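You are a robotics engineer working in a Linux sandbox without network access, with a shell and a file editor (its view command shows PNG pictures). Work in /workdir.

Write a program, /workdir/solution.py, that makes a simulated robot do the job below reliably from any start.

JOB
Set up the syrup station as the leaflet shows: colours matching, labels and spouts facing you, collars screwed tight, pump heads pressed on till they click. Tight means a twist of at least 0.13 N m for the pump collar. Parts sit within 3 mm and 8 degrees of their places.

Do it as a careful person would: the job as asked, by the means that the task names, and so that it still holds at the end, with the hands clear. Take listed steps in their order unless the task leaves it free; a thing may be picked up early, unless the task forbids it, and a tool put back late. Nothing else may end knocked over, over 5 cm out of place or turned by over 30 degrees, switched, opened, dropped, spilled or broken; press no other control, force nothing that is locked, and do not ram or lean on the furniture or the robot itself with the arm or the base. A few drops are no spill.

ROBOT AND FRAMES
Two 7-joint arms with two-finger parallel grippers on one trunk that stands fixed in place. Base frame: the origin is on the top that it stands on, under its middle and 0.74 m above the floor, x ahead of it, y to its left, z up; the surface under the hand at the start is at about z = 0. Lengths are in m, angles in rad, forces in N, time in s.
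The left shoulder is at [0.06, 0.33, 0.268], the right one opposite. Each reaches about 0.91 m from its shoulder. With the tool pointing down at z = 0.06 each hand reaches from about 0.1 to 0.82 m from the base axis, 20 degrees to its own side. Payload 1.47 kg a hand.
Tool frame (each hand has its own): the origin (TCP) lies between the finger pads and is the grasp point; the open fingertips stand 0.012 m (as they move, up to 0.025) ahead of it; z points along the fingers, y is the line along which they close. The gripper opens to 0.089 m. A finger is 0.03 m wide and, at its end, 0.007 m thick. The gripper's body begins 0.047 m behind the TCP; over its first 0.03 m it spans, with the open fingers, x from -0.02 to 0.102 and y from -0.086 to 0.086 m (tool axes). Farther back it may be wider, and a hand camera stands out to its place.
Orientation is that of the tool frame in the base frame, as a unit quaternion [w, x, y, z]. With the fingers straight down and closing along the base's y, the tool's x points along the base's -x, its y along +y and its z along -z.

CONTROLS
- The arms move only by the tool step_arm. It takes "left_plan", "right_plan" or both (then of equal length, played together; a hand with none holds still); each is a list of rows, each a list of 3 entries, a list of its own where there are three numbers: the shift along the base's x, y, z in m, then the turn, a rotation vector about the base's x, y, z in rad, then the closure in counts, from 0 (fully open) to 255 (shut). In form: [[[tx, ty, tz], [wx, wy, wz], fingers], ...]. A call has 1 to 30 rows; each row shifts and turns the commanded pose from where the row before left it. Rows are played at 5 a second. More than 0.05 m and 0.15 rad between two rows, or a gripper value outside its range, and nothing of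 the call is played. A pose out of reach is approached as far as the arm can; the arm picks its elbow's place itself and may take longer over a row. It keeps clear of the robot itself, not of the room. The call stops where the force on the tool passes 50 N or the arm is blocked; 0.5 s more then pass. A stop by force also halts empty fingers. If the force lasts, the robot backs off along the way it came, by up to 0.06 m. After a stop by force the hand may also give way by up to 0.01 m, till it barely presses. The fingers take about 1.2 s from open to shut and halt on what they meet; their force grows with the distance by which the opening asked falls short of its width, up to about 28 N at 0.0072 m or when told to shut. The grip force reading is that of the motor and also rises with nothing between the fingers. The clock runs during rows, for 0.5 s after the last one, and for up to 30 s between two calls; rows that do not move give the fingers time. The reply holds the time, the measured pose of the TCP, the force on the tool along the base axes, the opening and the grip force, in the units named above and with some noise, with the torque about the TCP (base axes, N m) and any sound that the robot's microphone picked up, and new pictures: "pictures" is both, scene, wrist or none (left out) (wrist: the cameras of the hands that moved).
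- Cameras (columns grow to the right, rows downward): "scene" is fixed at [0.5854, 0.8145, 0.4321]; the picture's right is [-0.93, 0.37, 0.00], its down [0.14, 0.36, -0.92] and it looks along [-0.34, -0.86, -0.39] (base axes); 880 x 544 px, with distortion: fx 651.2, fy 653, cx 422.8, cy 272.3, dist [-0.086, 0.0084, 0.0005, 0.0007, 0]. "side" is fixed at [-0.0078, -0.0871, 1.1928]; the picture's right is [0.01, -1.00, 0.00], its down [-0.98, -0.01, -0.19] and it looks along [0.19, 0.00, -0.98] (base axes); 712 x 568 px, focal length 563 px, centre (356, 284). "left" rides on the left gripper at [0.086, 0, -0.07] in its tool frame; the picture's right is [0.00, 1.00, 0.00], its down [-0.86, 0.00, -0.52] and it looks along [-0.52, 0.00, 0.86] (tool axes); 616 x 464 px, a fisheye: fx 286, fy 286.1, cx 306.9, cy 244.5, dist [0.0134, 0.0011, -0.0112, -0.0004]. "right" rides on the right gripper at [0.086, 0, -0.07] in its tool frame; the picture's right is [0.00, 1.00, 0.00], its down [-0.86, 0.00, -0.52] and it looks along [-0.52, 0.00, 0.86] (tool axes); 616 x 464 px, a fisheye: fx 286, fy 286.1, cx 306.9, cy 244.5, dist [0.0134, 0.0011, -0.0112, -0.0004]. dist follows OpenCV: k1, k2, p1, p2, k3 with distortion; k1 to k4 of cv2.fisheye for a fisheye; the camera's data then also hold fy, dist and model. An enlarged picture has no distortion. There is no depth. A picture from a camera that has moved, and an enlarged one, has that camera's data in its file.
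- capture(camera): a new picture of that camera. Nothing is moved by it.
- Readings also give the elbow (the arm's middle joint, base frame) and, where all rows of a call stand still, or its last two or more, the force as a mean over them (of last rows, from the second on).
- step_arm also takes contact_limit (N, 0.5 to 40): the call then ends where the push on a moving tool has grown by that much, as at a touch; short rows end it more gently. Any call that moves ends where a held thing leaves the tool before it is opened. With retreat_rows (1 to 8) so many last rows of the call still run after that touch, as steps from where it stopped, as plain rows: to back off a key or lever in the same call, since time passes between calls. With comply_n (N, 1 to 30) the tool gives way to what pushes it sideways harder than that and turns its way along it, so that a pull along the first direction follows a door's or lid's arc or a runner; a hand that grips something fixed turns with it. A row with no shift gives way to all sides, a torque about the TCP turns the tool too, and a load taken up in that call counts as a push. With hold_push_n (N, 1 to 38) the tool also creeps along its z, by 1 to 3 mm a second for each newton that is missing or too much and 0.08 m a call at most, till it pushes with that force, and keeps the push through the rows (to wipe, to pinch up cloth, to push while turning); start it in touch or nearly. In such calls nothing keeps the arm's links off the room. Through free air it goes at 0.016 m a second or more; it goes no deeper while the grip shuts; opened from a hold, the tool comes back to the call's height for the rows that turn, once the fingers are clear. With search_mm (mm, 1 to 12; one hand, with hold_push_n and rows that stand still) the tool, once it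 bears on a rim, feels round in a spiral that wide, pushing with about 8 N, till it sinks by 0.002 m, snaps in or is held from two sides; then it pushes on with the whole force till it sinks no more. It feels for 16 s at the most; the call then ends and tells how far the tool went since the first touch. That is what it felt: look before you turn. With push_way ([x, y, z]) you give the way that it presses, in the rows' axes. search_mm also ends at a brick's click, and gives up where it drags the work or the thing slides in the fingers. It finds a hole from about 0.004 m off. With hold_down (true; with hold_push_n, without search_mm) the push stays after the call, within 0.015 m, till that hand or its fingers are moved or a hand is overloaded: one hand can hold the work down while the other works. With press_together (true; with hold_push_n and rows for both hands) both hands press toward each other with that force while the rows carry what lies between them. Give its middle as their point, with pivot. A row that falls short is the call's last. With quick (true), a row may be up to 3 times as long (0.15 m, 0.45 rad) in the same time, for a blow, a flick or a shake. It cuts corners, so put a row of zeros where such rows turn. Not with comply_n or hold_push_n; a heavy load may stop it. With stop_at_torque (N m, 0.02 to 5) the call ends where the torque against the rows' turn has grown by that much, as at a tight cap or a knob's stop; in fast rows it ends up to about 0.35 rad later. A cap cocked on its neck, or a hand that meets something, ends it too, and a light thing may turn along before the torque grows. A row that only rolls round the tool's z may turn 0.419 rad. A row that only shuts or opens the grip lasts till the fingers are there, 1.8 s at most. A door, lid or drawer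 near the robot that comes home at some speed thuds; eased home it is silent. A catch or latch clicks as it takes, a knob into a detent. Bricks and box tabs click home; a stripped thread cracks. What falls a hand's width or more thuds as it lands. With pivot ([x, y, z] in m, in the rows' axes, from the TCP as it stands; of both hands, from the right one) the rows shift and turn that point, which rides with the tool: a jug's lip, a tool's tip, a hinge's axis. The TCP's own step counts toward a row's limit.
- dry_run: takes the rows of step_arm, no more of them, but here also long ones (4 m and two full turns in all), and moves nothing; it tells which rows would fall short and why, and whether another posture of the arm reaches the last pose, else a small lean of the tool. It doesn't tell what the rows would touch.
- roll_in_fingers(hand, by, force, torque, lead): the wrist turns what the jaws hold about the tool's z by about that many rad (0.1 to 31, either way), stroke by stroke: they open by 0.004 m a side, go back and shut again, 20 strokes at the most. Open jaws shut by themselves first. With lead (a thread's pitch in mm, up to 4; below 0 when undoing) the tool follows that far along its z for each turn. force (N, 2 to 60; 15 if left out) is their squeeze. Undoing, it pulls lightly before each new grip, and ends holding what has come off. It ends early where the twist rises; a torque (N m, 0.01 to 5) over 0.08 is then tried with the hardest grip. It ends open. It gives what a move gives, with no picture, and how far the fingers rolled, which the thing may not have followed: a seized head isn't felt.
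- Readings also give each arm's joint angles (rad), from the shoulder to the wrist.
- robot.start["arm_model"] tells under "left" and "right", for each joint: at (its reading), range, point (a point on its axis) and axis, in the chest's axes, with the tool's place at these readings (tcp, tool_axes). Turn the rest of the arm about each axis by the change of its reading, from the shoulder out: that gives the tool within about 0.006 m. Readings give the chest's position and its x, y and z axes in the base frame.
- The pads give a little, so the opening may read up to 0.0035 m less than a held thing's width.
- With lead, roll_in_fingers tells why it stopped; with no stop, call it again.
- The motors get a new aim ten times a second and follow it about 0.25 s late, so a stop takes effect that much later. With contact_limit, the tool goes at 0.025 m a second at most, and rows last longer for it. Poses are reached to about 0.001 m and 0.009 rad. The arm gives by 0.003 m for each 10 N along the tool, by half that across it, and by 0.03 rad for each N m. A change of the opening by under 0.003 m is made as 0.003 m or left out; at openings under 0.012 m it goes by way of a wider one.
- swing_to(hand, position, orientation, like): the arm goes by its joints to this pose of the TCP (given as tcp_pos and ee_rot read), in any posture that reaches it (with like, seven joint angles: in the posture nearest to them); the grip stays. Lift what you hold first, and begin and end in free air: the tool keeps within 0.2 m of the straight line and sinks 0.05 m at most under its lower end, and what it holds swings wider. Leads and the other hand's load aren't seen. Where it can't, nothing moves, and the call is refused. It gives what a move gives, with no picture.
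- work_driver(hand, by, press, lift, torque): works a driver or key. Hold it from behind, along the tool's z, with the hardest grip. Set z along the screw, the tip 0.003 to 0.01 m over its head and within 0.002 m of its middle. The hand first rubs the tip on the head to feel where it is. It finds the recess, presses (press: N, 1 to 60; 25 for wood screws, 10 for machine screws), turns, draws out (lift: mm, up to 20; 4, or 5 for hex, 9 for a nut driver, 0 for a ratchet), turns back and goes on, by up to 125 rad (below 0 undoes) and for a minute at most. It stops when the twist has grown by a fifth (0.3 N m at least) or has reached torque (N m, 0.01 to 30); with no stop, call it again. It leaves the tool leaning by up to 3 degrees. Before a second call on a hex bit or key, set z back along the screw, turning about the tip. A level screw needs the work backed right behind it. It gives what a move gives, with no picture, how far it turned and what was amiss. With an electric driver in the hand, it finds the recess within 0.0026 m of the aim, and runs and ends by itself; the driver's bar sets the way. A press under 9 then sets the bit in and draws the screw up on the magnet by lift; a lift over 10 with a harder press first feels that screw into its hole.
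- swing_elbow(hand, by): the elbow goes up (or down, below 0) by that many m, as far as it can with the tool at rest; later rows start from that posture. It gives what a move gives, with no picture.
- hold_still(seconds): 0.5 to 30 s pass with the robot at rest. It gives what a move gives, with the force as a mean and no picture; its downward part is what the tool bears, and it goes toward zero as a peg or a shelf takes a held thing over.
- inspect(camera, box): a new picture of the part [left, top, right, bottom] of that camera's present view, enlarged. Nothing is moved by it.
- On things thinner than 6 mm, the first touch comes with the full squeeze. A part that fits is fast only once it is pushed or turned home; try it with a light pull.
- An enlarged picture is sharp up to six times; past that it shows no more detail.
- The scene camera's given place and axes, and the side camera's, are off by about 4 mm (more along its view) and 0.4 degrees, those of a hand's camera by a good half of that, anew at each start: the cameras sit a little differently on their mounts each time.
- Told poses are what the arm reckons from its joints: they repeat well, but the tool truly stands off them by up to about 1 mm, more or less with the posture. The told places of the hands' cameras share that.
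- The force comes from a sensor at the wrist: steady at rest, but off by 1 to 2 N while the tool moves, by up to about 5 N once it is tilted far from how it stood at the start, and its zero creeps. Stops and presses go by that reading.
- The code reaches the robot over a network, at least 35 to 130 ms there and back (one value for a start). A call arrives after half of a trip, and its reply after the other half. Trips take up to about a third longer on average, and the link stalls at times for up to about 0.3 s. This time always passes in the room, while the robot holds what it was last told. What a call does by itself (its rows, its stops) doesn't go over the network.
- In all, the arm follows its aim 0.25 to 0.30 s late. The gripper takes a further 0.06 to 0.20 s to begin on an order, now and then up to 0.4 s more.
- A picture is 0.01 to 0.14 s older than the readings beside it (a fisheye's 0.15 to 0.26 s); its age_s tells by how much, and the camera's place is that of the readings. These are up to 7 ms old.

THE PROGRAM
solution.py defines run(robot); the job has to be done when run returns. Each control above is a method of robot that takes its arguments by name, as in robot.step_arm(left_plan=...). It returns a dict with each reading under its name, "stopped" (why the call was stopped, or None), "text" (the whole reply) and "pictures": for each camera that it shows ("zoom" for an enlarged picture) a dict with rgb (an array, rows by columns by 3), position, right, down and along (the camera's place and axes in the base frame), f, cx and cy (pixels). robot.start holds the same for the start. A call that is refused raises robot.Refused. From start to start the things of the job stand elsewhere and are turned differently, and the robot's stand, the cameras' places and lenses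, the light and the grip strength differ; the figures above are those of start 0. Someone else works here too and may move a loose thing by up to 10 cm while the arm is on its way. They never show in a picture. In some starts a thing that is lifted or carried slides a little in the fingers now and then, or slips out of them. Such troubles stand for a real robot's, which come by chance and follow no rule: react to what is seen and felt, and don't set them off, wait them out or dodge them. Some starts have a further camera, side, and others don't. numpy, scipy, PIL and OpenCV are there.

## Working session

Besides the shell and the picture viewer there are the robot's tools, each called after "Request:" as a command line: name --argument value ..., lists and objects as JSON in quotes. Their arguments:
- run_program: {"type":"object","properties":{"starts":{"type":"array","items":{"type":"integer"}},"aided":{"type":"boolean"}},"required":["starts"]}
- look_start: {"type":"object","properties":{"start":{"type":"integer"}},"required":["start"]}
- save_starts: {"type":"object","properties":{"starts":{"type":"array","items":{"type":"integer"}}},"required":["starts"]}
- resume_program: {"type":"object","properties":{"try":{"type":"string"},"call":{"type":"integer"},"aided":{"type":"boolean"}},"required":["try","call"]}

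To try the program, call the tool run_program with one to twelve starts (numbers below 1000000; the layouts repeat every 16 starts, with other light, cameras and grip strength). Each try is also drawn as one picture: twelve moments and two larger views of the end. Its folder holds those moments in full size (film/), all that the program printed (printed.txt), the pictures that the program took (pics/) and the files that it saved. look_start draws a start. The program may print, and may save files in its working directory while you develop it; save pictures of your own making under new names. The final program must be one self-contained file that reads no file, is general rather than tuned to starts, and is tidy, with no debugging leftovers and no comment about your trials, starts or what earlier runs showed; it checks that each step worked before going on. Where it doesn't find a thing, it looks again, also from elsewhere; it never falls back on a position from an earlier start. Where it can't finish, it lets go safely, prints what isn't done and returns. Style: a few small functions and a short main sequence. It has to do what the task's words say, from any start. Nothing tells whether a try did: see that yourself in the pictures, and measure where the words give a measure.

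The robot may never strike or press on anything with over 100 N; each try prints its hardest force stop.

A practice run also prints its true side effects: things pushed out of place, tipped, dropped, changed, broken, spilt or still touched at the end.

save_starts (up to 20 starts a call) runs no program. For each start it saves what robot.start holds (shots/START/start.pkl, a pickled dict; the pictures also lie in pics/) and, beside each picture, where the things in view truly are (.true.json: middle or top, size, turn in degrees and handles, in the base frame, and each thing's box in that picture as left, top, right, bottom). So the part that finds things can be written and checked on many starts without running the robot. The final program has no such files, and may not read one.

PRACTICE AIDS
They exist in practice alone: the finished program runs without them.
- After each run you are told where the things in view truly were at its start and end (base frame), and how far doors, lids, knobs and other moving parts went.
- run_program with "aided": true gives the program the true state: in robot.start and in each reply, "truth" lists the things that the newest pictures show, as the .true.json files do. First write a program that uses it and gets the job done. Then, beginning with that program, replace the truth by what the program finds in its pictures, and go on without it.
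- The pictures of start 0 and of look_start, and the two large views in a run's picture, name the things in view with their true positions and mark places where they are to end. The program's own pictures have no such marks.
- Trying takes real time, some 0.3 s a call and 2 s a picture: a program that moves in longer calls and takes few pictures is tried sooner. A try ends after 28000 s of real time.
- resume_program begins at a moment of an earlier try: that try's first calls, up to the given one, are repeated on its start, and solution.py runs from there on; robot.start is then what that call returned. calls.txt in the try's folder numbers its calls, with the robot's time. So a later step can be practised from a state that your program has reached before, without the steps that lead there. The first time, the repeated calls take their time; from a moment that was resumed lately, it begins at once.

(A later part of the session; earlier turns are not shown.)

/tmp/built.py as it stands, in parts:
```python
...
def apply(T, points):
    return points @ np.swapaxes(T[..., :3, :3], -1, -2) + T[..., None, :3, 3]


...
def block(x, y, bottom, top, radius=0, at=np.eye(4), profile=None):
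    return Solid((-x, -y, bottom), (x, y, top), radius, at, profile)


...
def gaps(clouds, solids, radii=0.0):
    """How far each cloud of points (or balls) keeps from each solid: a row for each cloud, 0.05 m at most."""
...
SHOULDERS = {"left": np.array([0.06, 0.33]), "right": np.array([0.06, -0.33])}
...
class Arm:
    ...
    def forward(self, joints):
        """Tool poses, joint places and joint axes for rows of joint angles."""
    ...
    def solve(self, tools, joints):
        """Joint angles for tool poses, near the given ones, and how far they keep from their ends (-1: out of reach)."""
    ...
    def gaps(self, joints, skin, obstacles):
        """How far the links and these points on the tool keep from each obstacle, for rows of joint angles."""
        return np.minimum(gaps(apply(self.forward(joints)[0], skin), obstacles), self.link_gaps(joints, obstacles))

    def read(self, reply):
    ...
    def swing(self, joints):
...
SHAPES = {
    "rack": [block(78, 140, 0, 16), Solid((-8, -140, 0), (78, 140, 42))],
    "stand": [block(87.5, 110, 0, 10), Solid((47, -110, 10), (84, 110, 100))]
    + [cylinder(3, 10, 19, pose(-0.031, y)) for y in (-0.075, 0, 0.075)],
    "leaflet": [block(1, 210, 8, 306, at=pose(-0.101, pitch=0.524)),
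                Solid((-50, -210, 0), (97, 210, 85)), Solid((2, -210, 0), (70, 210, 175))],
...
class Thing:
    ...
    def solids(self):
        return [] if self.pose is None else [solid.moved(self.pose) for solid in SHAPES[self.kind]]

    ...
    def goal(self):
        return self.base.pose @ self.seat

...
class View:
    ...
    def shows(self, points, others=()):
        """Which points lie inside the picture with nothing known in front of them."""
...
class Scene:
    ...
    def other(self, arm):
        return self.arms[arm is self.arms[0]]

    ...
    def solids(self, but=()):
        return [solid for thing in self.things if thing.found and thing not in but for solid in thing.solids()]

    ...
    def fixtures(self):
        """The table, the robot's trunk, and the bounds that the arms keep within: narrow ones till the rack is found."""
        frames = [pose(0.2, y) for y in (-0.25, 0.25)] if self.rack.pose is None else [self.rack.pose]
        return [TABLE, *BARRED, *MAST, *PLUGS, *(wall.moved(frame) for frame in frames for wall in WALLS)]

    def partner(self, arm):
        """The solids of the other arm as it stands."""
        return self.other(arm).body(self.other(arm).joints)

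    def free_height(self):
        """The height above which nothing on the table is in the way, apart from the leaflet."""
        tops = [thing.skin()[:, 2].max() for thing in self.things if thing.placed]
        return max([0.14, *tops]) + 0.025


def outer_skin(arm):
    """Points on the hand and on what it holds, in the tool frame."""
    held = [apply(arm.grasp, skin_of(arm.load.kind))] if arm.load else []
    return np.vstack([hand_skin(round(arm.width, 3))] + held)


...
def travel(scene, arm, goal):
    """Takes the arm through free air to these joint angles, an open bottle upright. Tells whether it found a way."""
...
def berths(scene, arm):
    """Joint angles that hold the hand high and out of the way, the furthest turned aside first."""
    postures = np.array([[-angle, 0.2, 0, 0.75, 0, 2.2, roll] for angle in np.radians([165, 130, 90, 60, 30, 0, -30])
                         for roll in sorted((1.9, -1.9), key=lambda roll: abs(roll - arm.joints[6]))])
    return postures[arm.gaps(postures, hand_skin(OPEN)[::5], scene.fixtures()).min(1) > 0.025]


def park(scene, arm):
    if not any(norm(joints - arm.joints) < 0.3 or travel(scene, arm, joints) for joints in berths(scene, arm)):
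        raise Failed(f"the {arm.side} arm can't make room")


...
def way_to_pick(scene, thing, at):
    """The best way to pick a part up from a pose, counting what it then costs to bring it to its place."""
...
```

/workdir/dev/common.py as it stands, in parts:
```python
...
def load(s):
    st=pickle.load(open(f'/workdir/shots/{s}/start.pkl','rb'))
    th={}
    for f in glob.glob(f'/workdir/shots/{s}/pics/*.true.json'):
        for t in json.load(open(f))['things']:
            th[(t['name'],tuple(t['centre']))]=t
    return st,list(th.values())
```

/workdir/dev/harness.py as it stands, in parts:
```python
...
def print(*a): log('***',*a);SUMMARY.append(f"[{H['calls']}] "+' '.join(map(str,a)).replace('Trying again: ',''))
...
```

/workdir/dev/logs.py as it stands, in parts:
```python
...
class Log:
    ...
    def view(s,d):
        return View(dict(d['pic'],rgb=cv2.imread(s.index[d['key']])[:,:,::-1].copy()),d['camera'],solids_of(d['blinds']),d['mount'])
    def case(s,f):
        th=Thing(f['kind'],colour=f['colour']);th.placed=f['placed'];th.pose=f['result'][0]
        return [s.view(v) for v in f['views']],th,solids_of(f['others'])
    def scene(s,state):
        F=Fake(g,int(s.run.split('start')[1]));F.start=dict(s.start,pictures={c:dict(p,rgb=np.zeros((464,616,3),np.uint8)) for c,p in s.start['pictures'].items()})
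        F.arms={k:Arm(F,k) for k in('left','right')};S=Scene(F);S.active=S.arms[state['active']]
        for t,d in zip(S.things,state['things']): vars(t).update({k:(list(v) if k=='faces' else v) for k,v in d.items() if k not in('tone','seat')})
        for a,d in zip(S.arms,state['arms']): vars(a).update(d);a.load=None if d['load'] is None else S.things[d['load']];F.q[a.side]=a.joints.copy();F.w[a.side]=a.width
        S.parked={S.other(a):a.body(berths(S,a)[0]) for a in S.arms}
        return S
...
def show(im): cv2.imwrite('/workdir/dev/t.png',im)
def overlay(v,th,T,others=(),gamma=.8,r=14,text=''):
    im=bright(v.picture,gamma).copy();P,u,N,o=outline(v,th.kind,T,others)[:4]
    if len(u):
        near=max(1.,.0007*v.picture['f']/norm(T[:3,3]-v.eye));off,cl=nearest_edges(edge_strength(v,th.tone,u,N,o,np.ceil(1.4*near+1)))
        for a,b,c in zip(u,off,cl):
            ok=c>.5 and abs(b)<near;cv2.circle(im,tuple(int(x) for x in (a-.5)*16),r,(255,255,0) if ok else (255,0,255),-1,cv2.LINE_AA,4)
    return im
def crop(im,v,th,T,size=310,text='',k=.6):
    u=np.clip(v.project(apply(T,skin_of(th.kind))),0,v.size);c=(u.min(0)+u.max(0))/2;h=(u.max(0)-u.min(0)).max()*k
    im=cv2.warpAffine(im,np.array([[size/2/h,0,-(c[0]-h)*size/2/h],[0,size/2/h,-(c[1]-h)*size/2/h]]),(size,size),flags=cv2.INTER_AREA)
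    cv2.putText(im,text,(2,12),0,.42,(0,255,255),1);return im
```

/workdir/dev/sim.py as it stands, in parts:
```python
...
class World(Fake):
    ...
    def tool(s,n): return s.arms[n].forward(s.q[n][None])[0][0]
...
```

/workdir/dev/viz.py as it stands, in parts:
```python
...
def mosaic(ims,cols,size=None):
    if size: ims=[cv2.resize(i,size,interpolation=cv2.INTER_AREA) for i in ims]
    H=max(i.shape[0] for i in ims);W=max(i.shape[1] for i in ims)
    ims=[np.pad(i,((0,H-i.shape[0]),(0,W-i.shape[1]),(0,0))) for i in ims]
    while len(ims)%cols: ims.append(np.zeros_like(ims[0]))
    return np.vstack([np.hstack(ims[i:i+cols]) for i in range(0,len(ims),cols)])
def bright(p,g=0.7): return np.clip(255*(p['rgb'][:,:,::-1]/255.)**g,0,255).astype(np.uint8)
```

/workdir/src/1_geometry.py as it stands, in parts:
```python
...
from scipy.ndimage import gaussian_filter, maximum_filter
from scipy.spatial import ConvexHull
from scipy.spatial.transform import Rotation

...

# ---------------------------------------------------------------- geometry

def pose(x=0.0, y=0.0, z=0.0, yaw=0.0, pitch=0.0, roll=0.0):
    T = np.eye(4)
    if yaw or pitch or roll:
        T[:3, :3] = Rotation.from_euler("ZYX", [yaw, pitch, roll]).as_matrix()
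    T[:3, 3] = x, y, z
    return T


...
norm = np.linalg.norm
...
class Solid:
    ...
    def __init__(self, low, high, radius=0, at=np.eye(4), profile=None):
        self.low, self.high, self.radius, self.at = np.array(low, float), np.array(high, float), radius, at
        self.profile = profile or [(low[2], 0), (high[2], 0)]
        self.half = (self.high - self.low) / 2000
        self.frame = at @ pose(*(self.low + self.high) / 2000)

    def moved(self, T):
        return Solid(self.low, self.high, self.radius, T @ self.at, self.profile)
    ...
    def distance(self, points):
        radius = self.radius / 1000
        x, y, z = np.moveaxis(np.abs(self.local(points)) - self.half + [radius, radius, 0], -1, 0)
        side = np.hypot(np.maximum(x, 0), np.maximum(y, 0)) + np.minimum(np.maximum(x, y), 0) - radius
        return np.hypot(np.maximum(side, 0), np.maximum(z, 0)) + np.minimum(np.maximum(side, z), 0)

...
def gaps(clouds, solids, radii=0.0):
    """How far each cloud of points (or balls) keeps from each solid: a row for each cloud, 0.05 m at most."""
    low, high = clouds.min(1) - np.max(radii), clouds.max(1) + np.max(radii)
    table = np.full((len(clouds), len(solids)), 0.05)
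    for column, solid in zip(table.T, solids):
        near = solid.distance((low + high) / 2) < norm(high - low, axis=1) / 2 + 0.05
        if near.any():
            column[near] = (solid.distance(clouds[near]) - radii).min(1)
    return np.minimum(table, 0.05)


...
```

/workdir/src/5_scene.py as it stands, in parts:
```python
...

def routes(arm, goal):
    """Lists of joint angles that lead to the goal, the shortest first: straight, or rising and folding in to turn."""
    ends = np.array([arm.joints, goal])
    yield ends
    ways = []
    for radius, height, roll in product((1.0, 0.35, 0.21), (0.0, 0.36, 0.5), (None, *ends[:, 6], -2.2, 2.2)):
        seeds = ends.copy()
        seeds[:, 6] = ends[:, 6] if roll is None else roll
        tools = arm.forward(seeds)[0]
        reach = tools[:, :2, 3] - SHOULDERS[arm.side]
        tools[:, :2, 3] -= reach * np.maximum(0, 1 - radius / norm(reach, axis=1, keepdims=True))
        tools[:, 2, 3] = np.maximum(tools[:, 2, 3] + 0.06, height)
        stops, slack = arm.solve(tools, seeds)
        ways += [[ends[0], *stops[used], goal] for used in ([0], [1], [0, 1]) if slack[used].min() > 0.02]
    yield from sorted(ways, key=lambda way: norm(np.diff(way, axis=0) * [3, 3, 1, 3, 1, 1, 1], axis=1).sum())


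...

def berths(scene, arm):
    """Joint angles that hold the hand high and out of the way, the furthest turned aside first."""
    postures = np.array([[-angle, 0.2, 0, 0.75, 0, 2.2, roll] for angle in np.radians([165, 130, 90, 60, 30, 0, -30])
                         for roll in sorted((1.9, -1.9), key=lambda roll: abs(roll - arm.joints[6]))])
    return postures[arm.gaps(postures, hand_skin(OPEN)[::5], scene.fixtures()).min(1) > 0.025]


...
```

View /workdir/dev/t.png

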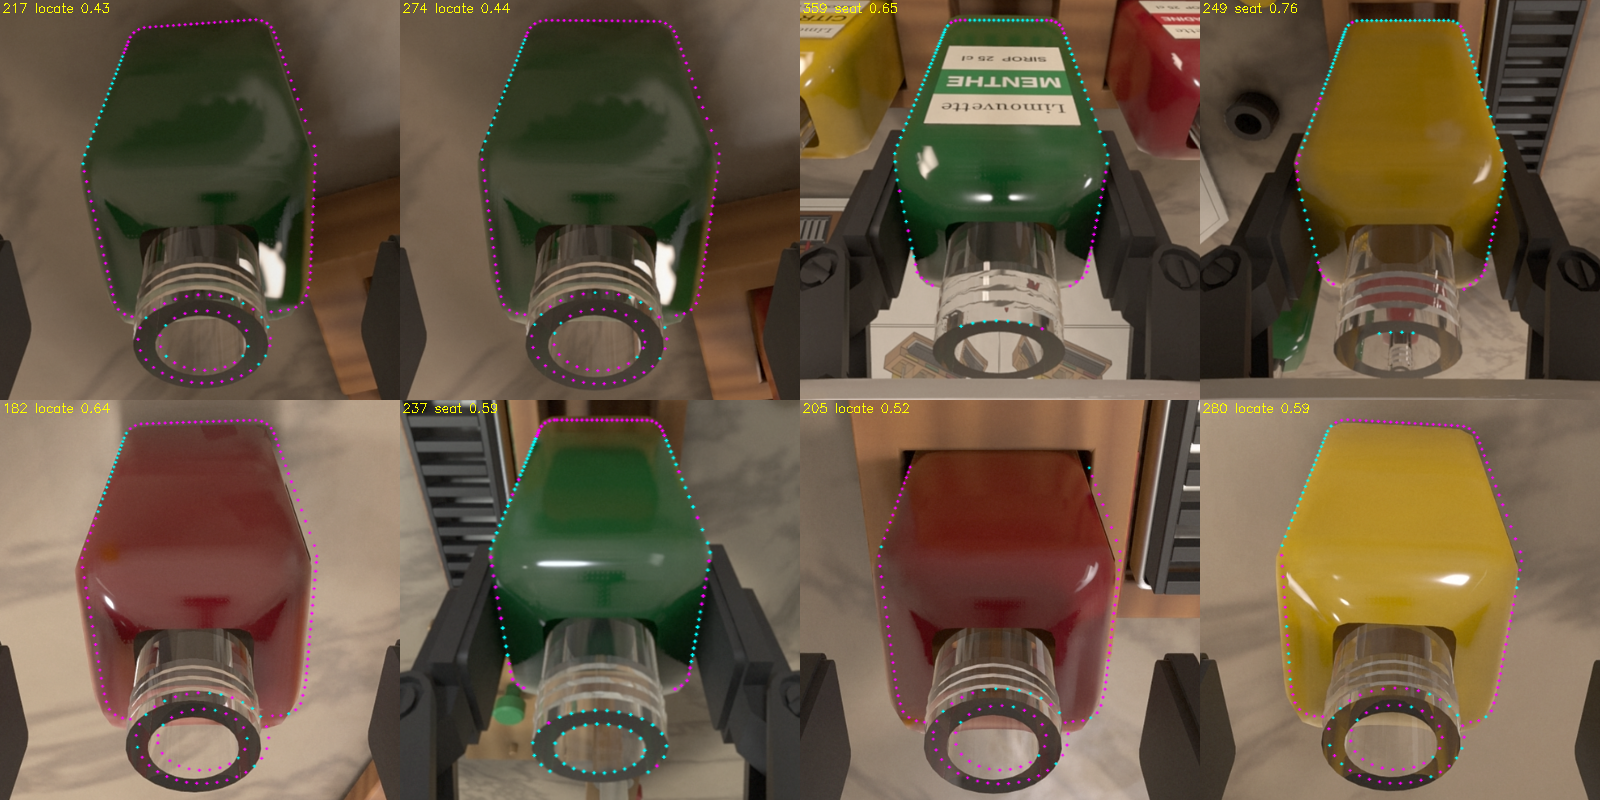

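```bash
cd /workdir && export OMP_NUM_THREADS=1 && cat > /tmp/a.py <<'E'
import sys;sys.path.insert(0,'/workdir/dev')
from logs import *
ims=[]
for run,c in (('018_start14',359),('018_start3',237),('018_start0',146),('018_start3',333)):
    L=Log(run);e=[e for e in L.events if e['call']<=c][-1];v=L.view(e['view']);im=bright(v.picture,.8).copy()
    a=[a for a in e['state']['arms'] if a['load'] is not None][0];print(run,v.picture['f'],v.picture['cy'],a['mount'][:3,3]*1e3,a['mount'][:3,2]*100,a['mount_error'][:3,3]*1e3)
    u,w=np.meshgrid(np.arange(616)+.5,np.arange(464)+.5);x=(u-v.picture['cx'])/v.picture['f'];y=(w-v.picture['cy'])/v.picture['fy'];r=np.hypot(x,y)
    th=np.interp(r,(t:=np.linspace(0,1.2,200))*np.polyval([*v.picture['dist'][::-1],1],t**2),t)
    P=apply(v.camera,.4*np.dstack([np.sin(th)*x/r,np.sin(th)*y/r,np.cos(th)]).reshape(-1,3));m=v.shows(P).reshape(464,616).astype(np.uint8)
    im=cv2.resize(im,None,fx=2,fy=2,interpolation=cv2.INTER_CUBIC);m=cv2.resize(m,None,fx=2,fy=2,interpolation=0)
    im[cv2.morphologyEx(m,cv2.MORPH_GRADIENT,np.ones((2,2)))>0]=(0,255,255);ims.append(im[450:,220:1020])
show(mosaic(ims,2))
E
python /tmp/a.py
```

```text
018_start14 286.0 244.5 [ 85.9   0.2 -70.5] [-51.8  -0.1  85.5] [ 1.6 -0.7  1.5]
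018_start3 286.0 244.5 [ 85.5   0.2 -71.4] [-51.8   0.1  85.6] [ 0.2 -1.4  4.2]
018_start0 286.0 244.5 [ 85.9   0.1 -71.1] [-51.6   0.1  85.6] [-0.5 -1.2 -2.9]
018_start3 286.0 244.5 [ 85.5  -0.3 -70.5] [-51.7   0.1  85.6] [-0.8  0.7 -4.2]
```

View /workdir/dev/t.png

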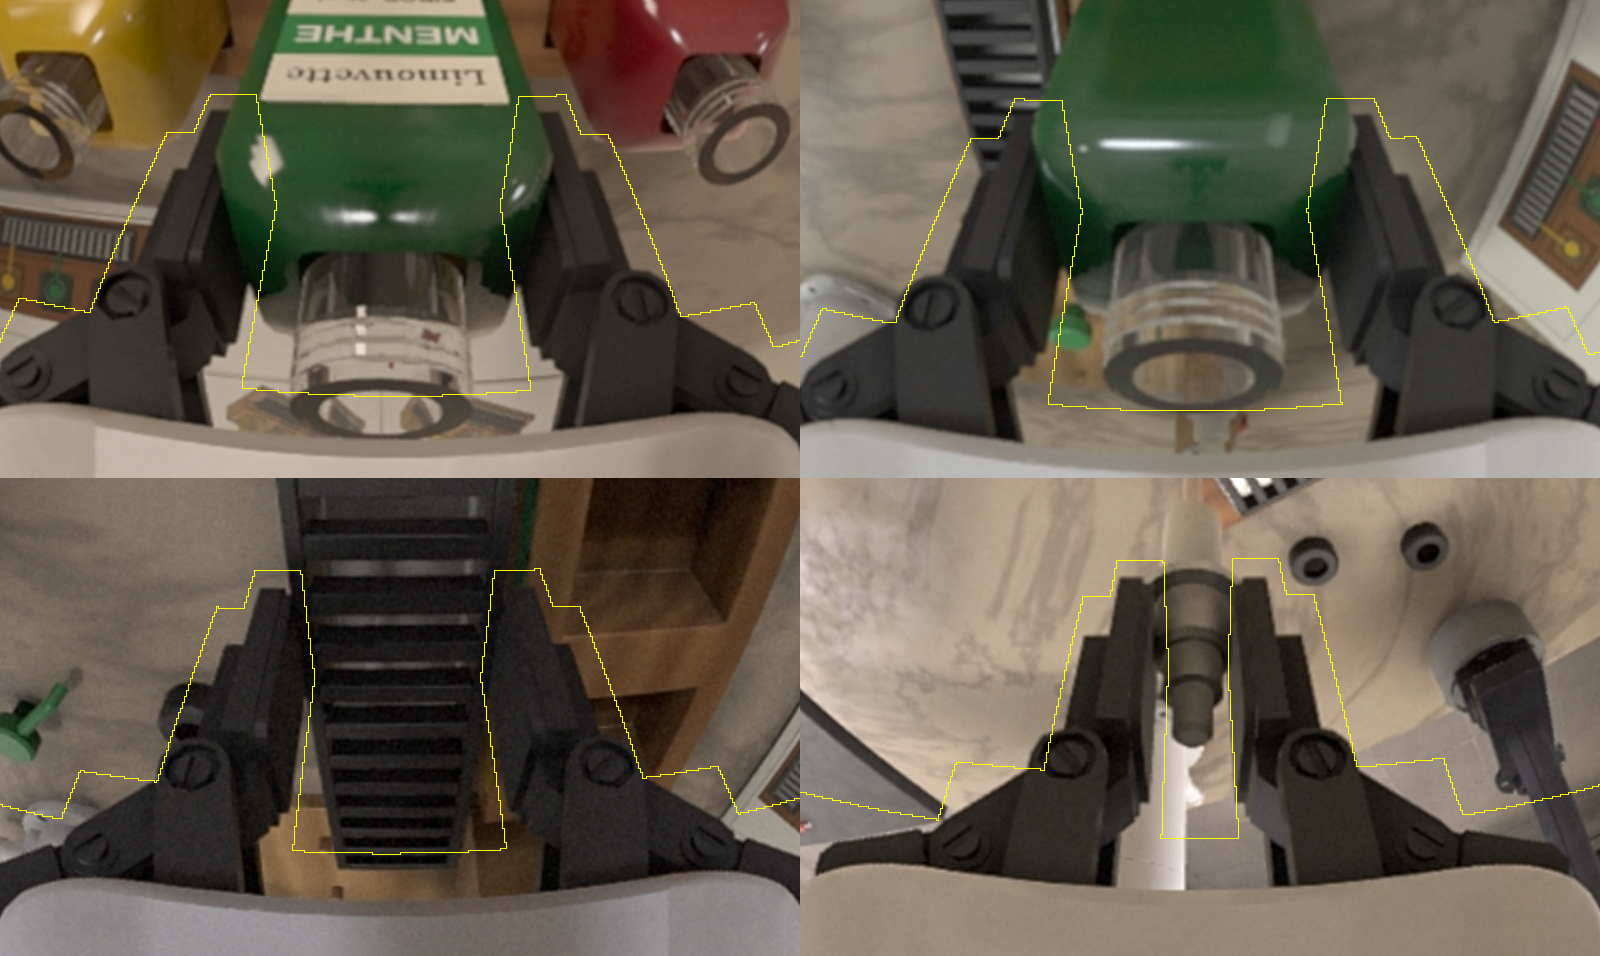

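```bash
cd /workdir && export OMP_NUM_THREADS=1 && cat > /tmp/a.py <<'E'
import sys;sys.path.insert(0,'/workdir/dev')
from logs import *
import time
np.set_printoptions(precision=2)
for run,c,kind in (('018_start0',85,7),('018_start3',80,7),('018_start14',571,15)):
    L=Log(run);st=L.states[c] if c in L.states else [e for e in L.events if e['call']<=c][-1]['state']
    if run=='018_start3': st=L.states[84]
    S=L.scene(st);th=S.things[kind];w=way_to_pick(S,th,th.pose);arm=w.arm;o=S.other(arm)
    print(run,arm.side,'from',arm.joints,'to',w.joints,w.hover[:3,3],'other',o.joints,o.tool[:3,3])
    try: park(S,o)
    except Failed as e: print(e)
    print(' other now',o.joints,'berths',len(berths(S,o)))
    floor=block(2000,2000,0,1000*S.free_height()-25);obs=[floor,*S.fixtures(),*S.solids([arm.load]),*S.partner(arm)]
    names=['floor']+['table']+['barred']*4+['mast']*3+['plug']*2+['wall']*4+[str(t) for t in S.things if t.found for _ in SHAPES[t.kind]]+['partner']*40
    skin=outer_skin(arm)[::3];here,there=arm.gaps(np.array([arm.joints,w.joints]),skin,obs)
    print(' there',[(names[i],i,round(there[i]*1e3)) for i in np.where(there<.02)[0]],'here',[(names[i],round(here[i]*1e3)) for i in np.where(here<.02)[0]])
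    t=time.time();print(' travel',travel(S,arm,w.joints),time.time()-t)
E
python /tmp/a.py; grep -n "REFUSED" runs/018_*/log.txt | cut -c1-250 | head
```

```text
018_start0 right from [-0.43 -0.87 -0.    2.35  0.    1.66  1.14] to [ 1.44  0.21  0.    1.87  0.    1.06 -1.74] [0.13 0.19 0.2 ] other [-2.76  0.21 -0.17  0.74  0.04  2.21  1.88] [-0.34  0.44  0.56]
 other now [-2.76  0.21 -0.17  0.74  0.04  2.21  1.88] berths 12
 there [('barred', np.int64(3), 0)] here []
 travel False 0.007281780242919922
018_start3 right from [-2.83  0.19 -0.07  0.76  0.02  2.2   1.89] to [ 1.33  0.7   0.    1.12 -0.    1.31 -0.23] [0.22 0.31 0.2 ] other [-2.79  0.2  -0.12  0.75  0.03  2.2   1.89] [-0.34  0.44  0.56]
 other now [-2.79  0.2  -0.12  0.75  0.03  2.2   1.89] berths 14
 there [('barred', np.int64(3), -3)] here []
 travel False 0.007002592086791992
018_start14 right from [-2.72  0.2  -0.22  0.75  0.05  2.2  -1.93] to [ 1.45 -0.08  0.    2.15 -0.    1.08 -0.12] [0.11 0.11 0.22] other [ 0.09 -0.65 -0.1   2.62 -0.07  1.18  0.03] [0.35 0.34 0.22]
 other now [-2.88  0.2   0.    0.75  0.    2.2   1.9 ] berths 14
 there [] here []
 travel False 1.298635721206665
runs/018_start14/log.txt:184:[523 827s] REFUSED swing_to it found no way there; nothing moved [ 12.3   7.3   0.   11.   -2.6  10.6 -23.3] [342.6 336.  226.9]
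runs/018_start14/log.txt:185:[525 834s] REFUSED swing_to it found no way there; nothing moved [ 12.3   7.3   0.   11.   -2.6  10.6 -23.3] [342.6 336.  226.9]
```

```bash
cd /workdir
python - <<'E'
import re
def sub(f,a,b):
    s=open(f).read();assert s.count(a)==1,(f,a,s.count(a));open(f,'w').write(s.replace(a,b))
f='src/1_geometry.py'
sub(f,'''    low, high = clouds.min(1) - np.max(radii), clouds.max(1) + np.max(radii)
    table = np.full((len(clouds), len(solids)), 0.05)
    for column, solid in zip(table.T, solids):
        near = solid.distance((low + high) / 2) < norm(high - low, axis=1) / 2 + 0.05
        if near.any():
            column[near] = (solid.distance(clouds[near]) - radii).min(1)
    return np.minimum(table, 0.05)
''','''    low, high = clouds.min(1) - np.max(radii) - FAR, clouds.max(1) + np.max(radii) + FAR
    bounds = np.array([solid.bounds for solid in solids])
    near = ((low[:, None] < bounds[:, 1]) & (high[:, None] > bounds[:, 0])).all(2)
    table = np.full(near.shape, FAR)
    for column in np.flatnonzero(near.any(0)):
        table[near[:, column], column] = (solids[column].distance(clouds[near[:, column]]) - radii).min(1)
    return np.minimum(table, FAR)
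''')
sub(f,'a row for each cloud, 0.05 m at most','a row for each cloud, FAR at most')
sub(f,'''        self.frame = at @ pose(*(self.low + self.high) / 2000)
''','''        self.frame = at @ pose(*(self.low + self.high) / 2000)
        self.bounds = self.frame[:3, 3] + np.outer([-1, 1], np.abs(self.frame[:3, :3]) @ self.half)
''')
sub(f,'''# ---------------------------------------------------------------- geometry
''','''# ---------------------------------------------------------------- geometry

FAR = 0.045  # a gap that needs no closer look

''')
sub(f,'from scipy.spatial import ConvexHull\n','from scipy.sparse.csgraph import dijkstra\nfrom scipy.spatial import ConvexHull\n')
f='src/5_scene.py'
s=open(f).read();a=s.index('def routes(');b=s.index('def berths(')
s=s[:a]+'''def waypoints(arm, goal, count=500):
    """Postures to pass through on the way to the goal: raised, drawn in and rolled by chance, with the load upright."""
    random = np.random.default_rng(0)
    seeds = arm.joints + np.clip(random.uniform(-0.4, 1.4, (count, 1)), 0, 1) * (goal - arm.joints)
    seeds[::2, 6] = random.uniform(-2.6, 2.6, count // 2)
    tools = arm.forward(seeds)[0]
    if arm.load:
        lean = np.cross((tools @ arm.grasp)[:, :3, 2], (arm.forward(goal[None])[0][0] @ arm.grasp)[:3, 2])
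        tools[:, :3, :3] = Rotation.from_rotvec(lean).as_matrix() @ tools[:, :3, :3]
    reach = tools[:, :2, 3] - SHOULDERS[arm.side]
    tools[:, :2, 3] -= reach * np.maximum(0, 1 - random.uniform(0.18, 0.75, (count, 1)) / norm(reach, axis=1, keepdims=True))
    tools[:, 2, 3] = random.uniform(0.22, 0.52, count)
    joints, slack = arm.solve(tools, seeds)
    return joints[slack > 0.1]


def subdivide(start, end, step):
    return np.linspace(start, end, int(np.abs((end - start) * [1, 1, 1, 1, 1, 1, 0.4]).max() / step) + 2)[1:]


def free_postures(scene, arm, goal):
    """A test of which rows of joint angles keep clear of everything, as far as the ends of the way do, and spill nothing."""
    floor = block(2000, 2000, 0, 1000 * scene.free_height() - 25 if scene.leaflet.found else 270)
    obstacles, skin = [floor, *scene.fixtures(), *scene.solids([arm.load]), *scene.partner(arm)], outer_skin(arm)[::3]
    here, there = arm.gaps(np.array([arm.joints, goal]), skin, obstacles)
    there[1:] = np.maximum(there[1:], 0.005)
    margins = np.minimum(np.minimum(here, there), 0.025) - 0.005
    upright = lambda joints: (arm.forward(joints)[0] @ arm.grasp)[:, 2, 2] > 0.93 if arm.load and arm.load.kind == "bottle" else True
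    return lambda joints: (arm.gaps(joints, skin, obstacles) > margins).all(1) & upright(joints)


def routes(arm, goal, free):
    """Lists of joint angles that lead to the goal by free stretches, the shortest first."""
    def passable(start, end):
        samples = subdivide(start, end, 0.04)
        return all(free(part).all() for part in (samples[::-8], samples))

    if not free(goal[None]).all():
        return
    if passable(arm.joints, goal):
        yield [arm.joints, goal]
    stops = waypoints(arm, goal)
    stops = np.vstack([arm.joints, goal, stops[free(stops)]])
    lengths = norm((stops[:, None] - stops) * [3, 3, 1, 3, 1, 1, 1], axis=2) ** 1.3 + 4
    lengths[0, 1] = np.inf
    known = cache(lambda a, b: passable(stops[a], stops[b]))
    for _ in range(600):
        before, way = dijkstra(lengths, indices=0, return_predecessors=True)[1], [1]
        if before[1] < 0:
            return
        while way[0]:
            way.insert(0, before[way[0]])
        if not (blocked := [edge for edge in pairwise(way) if not known(*edge)]):
            yield stops[way]
        for a, b in blocked or pairwise(way):
            lengths[a, b] = lengths[b, a] = np.inf
            lengths[a] += 0.3
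            lengths[:, b] += 0.3


def travel(scene, arm, goal):
    """Takes the arm through free air to these joint angles. Tells whether it found a way."""
    for refusals in range(3):
        way = next(islice(routes(arm, goal, free_postures(scene, arm, goal)), refusals, None), None)
        if way is None:
            break
        with suppress(scene.robot.Refused):
            for joints in np.vstack([subdivide(start, end, 1.3) for start, end in pairwise(way)]):
                arm.swing(joints)
            return True
    return False


'''+s[b:]
open(f,'w').write(s)
E
export OMP_NUM_THREADS=1; python /tmp/a.py 2>&1 | grep -v other
```

```text
 there [('barred', np.int64(3), 0)] here []
 travel False 0.003232240676879883
 there [('barred', np.int64(3), -3)] here []
 travel False 0.003670215606689453
 there [] here []
 travel False 2.6375815868377686
```

```bash
cd /workdir && export OMP_NUM_THREADS=1 && cat > /tmp/a.py <<'E'
import sys;sys.path.insert(0,'/workdir/dev')
from logs import *
import time,collections
np.set_printoptions(precision=2)
L=Log('018_start14');S=L.scene(L.states[571]);th=S.things[15];w=way_to_pick(S,th,th.pose);arm=w.arm;o=S.other(arm);park(S,o)
floor=block(2000,2000,0,1000*S.free_height()-25);obs=[floor,*S.fixtures(),*S.solids([arm.load]),*S.partner(arm)]
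names=['floor']+['table']+['barred']*4+['mast']*3+['plug']*2+['wall']*4+[str(t) for t in S.things if t.found for _ in SHAPES[t.kind]]+['partner']*40
skin=outer_skin(arm)[::3];print(arm.joints,w.joints,S.rack.pose[:3,3])
for q in subdivide(arm.joints,w.joints,.25):
    gp=arm.gaps(q[None],skin,obs)[0];print(q,arm.forward(q[None])[0][0][:3,3],[(names[i],int(i),round(gp[i]*1e3)) for i in np.where(gp<.025)[0]])
st=waypoints(arm,w.joints);fr=free_postures(S,arm,w.joints)(st);print(len(st),fr.sum(),np.histogram(st[fr,0],np.arange(-3,2.1,.5))[0])
E
python /tmp/a.py
```

```text
[-2.72  0.2  -0.22  0.75  0.05  2.2  -1.93] [ 1.45 -0.08  0.    2.15 -0.    1.08 -0.12] [0.31 0.25 0.  ]
[-2.48  0.18 -0.21  0.83  0.05  2.14 -1.83] [-0.31 -0.54  0.55] [('wall', 14, -12)]
[-2.23  0.17 -0.19  0.91  0.05  2.07 -1.72] [-0.26 -0.63  0.53] [('wall', 14, -95)]
[-1.99  0.15 -0.18  1.    0.04  2.   -1.61] [-0.18 -0.71  0.51] [('wall', 14, -162)]
[-1.74  0.13 -0.17  1.08  0.04  1.94 -1.51] [-0.08 -0.77  0.5 ] [('wall', 14, -215)]
[-1.5   0.12 -0.16  1.16  0.04  1.87 -1.4 ] [ 0.04 -0.8   0.48] [('wall', 14, -245)]
[-1.25  0.1  -0.14  1.24  0.03  1.81 -1.29] [ 0.16 -0.79  0.46] [('wall', 14, -243)]
[-1.01  0.08 -0.13  1.33  0.03  1.74 -1.19] [ 0.27 -0.76  0.44] [('wall', 14, -209)]
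[-0.76  0.07 -0.12  1.41  0.03  1.67 -1.08] [ 0.37 -0.69  0.42] [('wall', 14, -145)]
[-0.51  0.05 -0.1   1.49  0.03  1.61 -0.97] [ 0.46 -0.6   0.4 ] [('wall', 14, -53)]
[-0.27  0.03 -0.09  1.57  0.02  1.54 -0.87] [ 0.51 -0.49  0.38] []
[-0.02  0.02 -0.08  1.66  0.02  1.47 -0.76] [ 0.54 -0.37  0.36] []
[ 0.22 -0.   -0.06  1.74  0.02  1.41 -0.66] [ 0.53 -0.25  0.33] []
[ 0.47 -0.02 -0.05  1.82  0.01  1.34 -0.55] [ 0.49 -0.14  0.31] []
[ 0.71 -0.03 -0.04  1.9   0.01  1.27 -0.44] [ 0.42 -0.04  0.29] []
[ 0.96 -0.05 -0.03  1.99  0.01  1.21 -0.34] [0.33 0.04 0.27] []
[ 1.2  -0.07 -0.01  2.07  0.    1.14 -0.23] [0.23 0.09 0.25] []
[ 1.45 -0.08  0.    2.15 -0.    1.08 -0.12] [0.11 0.11 0.22] []
500 380 [ 99  13   1   2   4  35  36  36 154   0]
```

View /workdir/runs/018_start14/film.png

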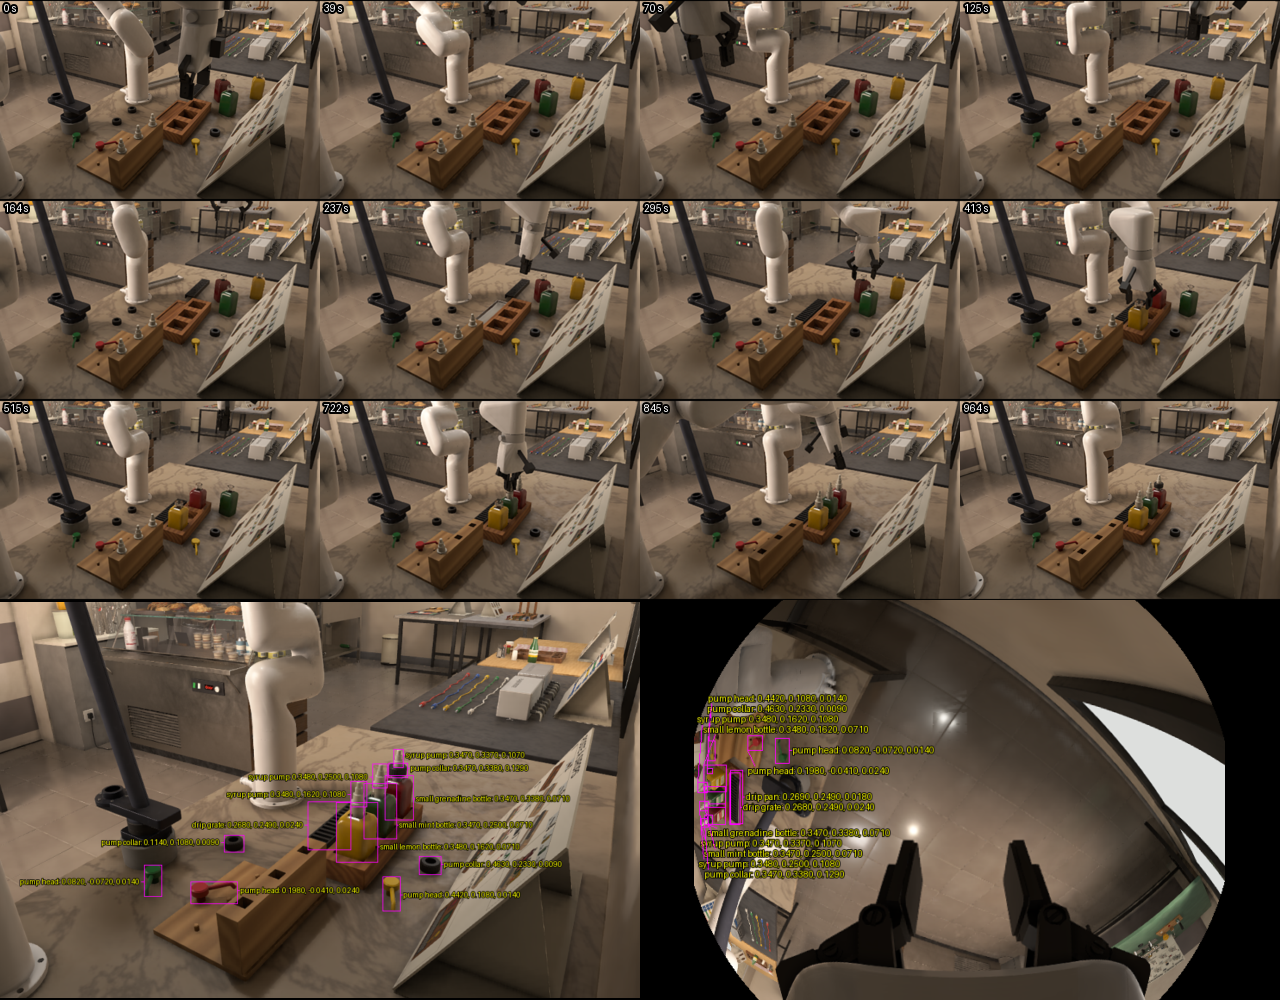

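```bash
cd /workdir && export OMP_NUM_THREADS=1 && cat > /tmp/a.py <<'E'
import sys;sys.path.insert(0,'/workdir/dev')
from logs import *
np.set_printoptions(precision=2)
L=Log('018_start14');S=L.scene(L.states[571]);arm=S.arms[1];print(arm.limits.T)
for q in ([0,.2,0,.75,0,2.2,0],[0,-.35,0,.8,0,1.1,0],[0,-.5,0,.9,0,1.9,0],[0,-.4,0,.8,0,2.2,0],[0,-.4,0,.8,0,2.74,0],[0,-.3,0,1.0,0,2.44,0]):
    T,P,A=arm.forward(np.array([q],float));print(q,T[0,:3,3]-[.06,-.33,0],T[0,:3,2],P[0,[3,5]][:,[0,2]].ravel()-[.06,0,.06,0])
E
python /tmp/a.py
```

```text
[[-3.05 -2.02 -3.05 -0.05 -3.05 -1.66 -3.05]
 [ 3.05  2.06  3.05  3.16  3.05  3.11  3.05]]
[0, 0.2, 0, 0.75, 0, 2.2, 0] [ 0.42 -0.    0.56] [-0.01  0.   -1.  ] [0.11 0.54 0.34 0.81]
[0, -0.35, 0, 0.8, 0, 1.1, 0] [ 0.27 -0.    0.98] [1.   0.   0.02] [-0.05  0.56  0.03  0.9 ]
[0, -0.5, 0, 0.9, 0, 1.9, 0] [ 0.2  -0.    0.79] [ 0.75 -0.   -0.67] [-0.09  0.55 -0.03  0.9 ]
[0, -0.4, 0, 0.8, 0, 2.2, 0] [ 0.19 -0.    0.73] [ 0.52 -0.   -0.86] [-0.07  0.56 -0.    0.9 ]
[0, -0.4, 0, 0.8, 0, 2.74, 0] [ 0.07 -0.    0.66] [ 0. -0. -1.] [-0.07  0.56 -0.    0.9 ]
[0, -0.3, 0, 1.0, 0, 2.44, 0] [ 0.2  -0.    0.63] [ 0. -0. -1.] [-0.04  0.56  0.12  0.88]
```

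```bash
cd /workdir && export OMP_NUM_THREADS=1 && cat > dev/ed.py <<'E'
def sub(f,a,b):
    f='/workdir/src/'+[x for x in __import__('os').listdir('/workdir/src') if x.startswith(str(f))][0] if isinstance(f,int) else f
    s=open(f).read();assert s.count(a)==1,(f,a,s.count(a));open(f,'w').write(s.replace(a,b))
def between(f,a,b,new):
    f='/workdir/src/'+[x for x in __import__('os').listdir('/workdir/src') if x.startswith(str(f))][0] if isinstance(f,int) else f
    s=open(f).read();i=s.index(a);j=s.index(b,i+1) if b else len(s);open(f,'w').write(s[:i]+new+s[j:])
E
PYTHONPATH=dev python - <<'E'
from ed import *
sub(5,'''    tools[:, :2, 3] -= reach * np.maximum(0, 1 - random.uniform(0.18, 0.75, (count, 1)) / norm(reach, axis=1, keepdims=True))
    tools[:, 2, 3] = random.uniform(0.22, 0.52, count)
''','''    radius = 0.17 + 0.6 * random.random((count, 1)) ** 2
    tools[:, :2, 3] -= reach * np.maximum(0, 1 - radius / norm(reach, axis=1, keepdims=True))
    tools[:, 2, 3] = random.uniform(0.22, 0.64, count)
''')
E
cat > /tmp/a.py <<'E'
import sys;sys.path.insert(0,'/workdir/dev')
from logs import *
import time,collections
np.set_printoptions(precision=2)
L=Log('018_start14');S=L.scene(L.states[571]);th=S.things[15];t=time.time();w=way_to_pick(S,th,th.pose);print(time.time()-t);arm=w.arm;o=S.other(arm);park(S,o)
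fr=free_postures(S,arm,w.joints);st=waypoints(arm,w.joints);print(len(st),np.histogram(st[fr(st),0],np.arange(-3,2.1,.5))[0])
t=time.time()
for way in islice(routes(arm,w.joints,fr),2): print(time.time()-t,np.c_[way,arm.forward(np.array(way))[0][:,:3,3]])
E
python /tmp/a.py
```

```text
0.8952126502990723
442 [ 58  49   5  10   6  33  34  30 130   0]
0.7405195236206055 [[-2.72  0.2  -0.22  0.75  0.05  2.2  -1.93 -0.34 -0.44  0.56]
 [-2.36 -0.37 -0.22  1.02 -0.12  2.49 -1.68 -0.11 -0.38  0.63]
 [-0.03 -0.63 -0.09  1.53 -0.04  2.24 -0.69  0.23 -0.37  0.56]
 [ 1.45 -0.08  0.    2.15 -0.    1.08 -0.12  0.11  0.11  0.22]]
0.7631626129150391 [[-2.72  0.2  -0.22  0.75  0.05  2.2  -1.93 -0.34 -0.44  0.56]
 [-2.38 -0.36 -0.22  1.02 -0.12  2.48 -1.7  -0.12 -0.38  0.63]
 [-0.63 -0.39 -0.12  1.06 -0.04  2.47 -0.96  0.17 -0.46  0.63]
 [ 1.45 -0.08  0.    2.15 -0.    1.08 -0.12  0.11  0.11  0.22]]
```

```bash
cd /workdir && export OMP_NUM_THREADS=1 && cat > /tmp/a.py <<'E'
import sys;sys.path.insert(0,'/workdir/dev')
from logs import *
ims=[]
for run,calls in (('018_start14',(217,292,325,206)),('018_start3',(182,223,205,280))):
    L=Log(run)
    for c in calls:
        f=[f for f in L.fits if f['call']==c and f['kind']=='bottle'][-1]
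        vs,th,oth=L.case(f);T=th.pose
        ims.append(crop(overlay(vs[0],th,T,oth,r=20),vs[0],th,T,400,f"{c} {f['who'][:4][-1]} {f['result'][1]:.2f}",.55))
show(mosaic(ims,4))
E
python /tmp/a.py; cat dev/bench.py
```

```text
"""benchmark of fit() on saved zooms (014 surveys + harness logs) against truth. usage: bench.py kinds [n pictures] [logs...]"""
import sys;sys.path.insert(0,'/workdir/dev')
from logs import *
def survey_samples(kinds):
    for f in sorted(glob.glob('/workdir/runs/014*/survey.pkl')):
        n=int(f.split('start')[1].split('/')[0]);d=pickle.load(open(f,'rb'));F=Fake(g,n);F.start=d['start'];S=Scene(F)
        ths=[]
        for t in d['truth']:
            k,T=true_pose(t);th=Thing(k,colour={'gren':'red','mint':'green','lemo':'yellow'}.get(t['name'][6:10]) if k=='bottle' else 'red' if k=='head' else None);th.pose=T;th.tilt=t['tilt'];ths.append(th)
        def zview(rec,pic,fix=np.eye(4)):
            for a,q,T in zip(S.arms,rec['joints'],rec['tools']): a.joints,a.tool=q,T
            a=S.arms[rec['side']=='right'];a.width=rec['width'];M=camera_pose(rec['pic'])
            return View(pic,M@fix@inverse(M)@camera_pose(pic),TRUNK+a.hand()[:-2]+S.partner(a),M@fix)
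        cal=f'/workdir/runs/cal{n}.pkl'
        if not os.path.exists(cal):
            rack=[t for t in ths if t.kind=='rack'][0];oth=[s for t in ths if t is not rack for s in t.solids()]
            pickle.dump({side:fit([zview(r,r['zooms'][0][2]) for r in d['log'] if r['side']==side and r['tag']=='cal' and r['zooms']],rack,rack.pose,FLAT,oth,slop=MOUNT_SLOP)[2] for side in('left','right')},open(cal,'wb'))
        fix=pickle.load(open(cal,'rb'))
        for r in d['log']:
            for k,T,z in r['zooms']:
                if k not in kinds: continue
                th=min([t for t in ths if t.kind==k],key=lambda t:norm(t.pose[:3,3]-T[:3,3]));v=zview(r,z,fix[r['side']]);T=th.pose
                if k=='head':
                    u=v.project(apply(th.pose,np.array([[[0,0,.02]]])));th.tone=th.colour=max(COLOURS,key=lambda c:sample(v.tone(c),u)[0,0])
                    if th.tilt: T=T@pose(z=.027,roll=np.pi)
                yield f's{n}',th,T,v,[s for t in ths if t is not th for s in t.solids() if s.frame[2,3]>.006]
def log_samples(kinds,pats,who):
    for L in logs(*pats):
        seen=set()
        for f in L.fits:
            if f['kind'] in kinds and 'locate' in f['who'] and any(w in f['who'] for w in who) and f['call'] not in seen:
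                d,T,t=nearest(f['truth'],f['kind'],f['result'][0])
                if d<.015 and not t['tilt']:
                    seen.add(f['call']);vs,th,oth=L.case(f);yield f"{L.run.replace('_start','/')}:{f['call']}",th,T,vs[0],oth
def bench(samples,m=0,reps=3,spread=.010,freedom=None):
    R={};ims={};rng=np.random.default_rng(1)
    for name,th,T1,v,oth in samples:
        for _ in range(reps):
            T0=T1@pose(*rng.uniform(-spread,spread,2),0,rng.uniform(-10*spread,10*spread))
            T,q,_=fit([v],th,T0,FLAT if freedom is None else freedom,oth);e=(T-T1)[:2,3]*1e3;n=SYMMETRY.get(th.kind,1);a=np.degrees(heading(inverse(T1)@T))*(n<12)
            R.setdefault(th.kind,[]).append([*e,norm(e),abs(a),q]);ims.setdefault(th.kind,{})
            if norm(e)>ims[th.kind].get(name+str(id(v)),(0,))[0]: ims[th.kind][name+str(id(v))]=(norm(e),f'{name} {norm(e):.1f} {q:.2f}',v,th,T,oth)
    out=[];np.set_printoptions(precision=2)
    for k,r in R.items():
        r=np.array(r);print(k,len(r),'err',np.percentile(r[:,2],[50,90,97,100]),'yaw',np.percentile(r[:,3],[50,90,100]),'share',np.percentile(r[:,4],[0,10,50]),flush=True)
        for e,txt,v,th,T,oth in sorted(ims[k].values(),key=lambda x:-x[0])[:m]: out.append(crop(overlay(v,th,T,oth,.6),v,th,T,300,txt))
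    if out: show(mosaic(out,min(len(out),4)))
if __name__=='__main__':
    kinds=sys.argv[1].split(',');bench(list(survey_samples(kinds))+list(log_samples(kinds,sys.argv[3:],['scan'])),int(sys.argv[2]))
```

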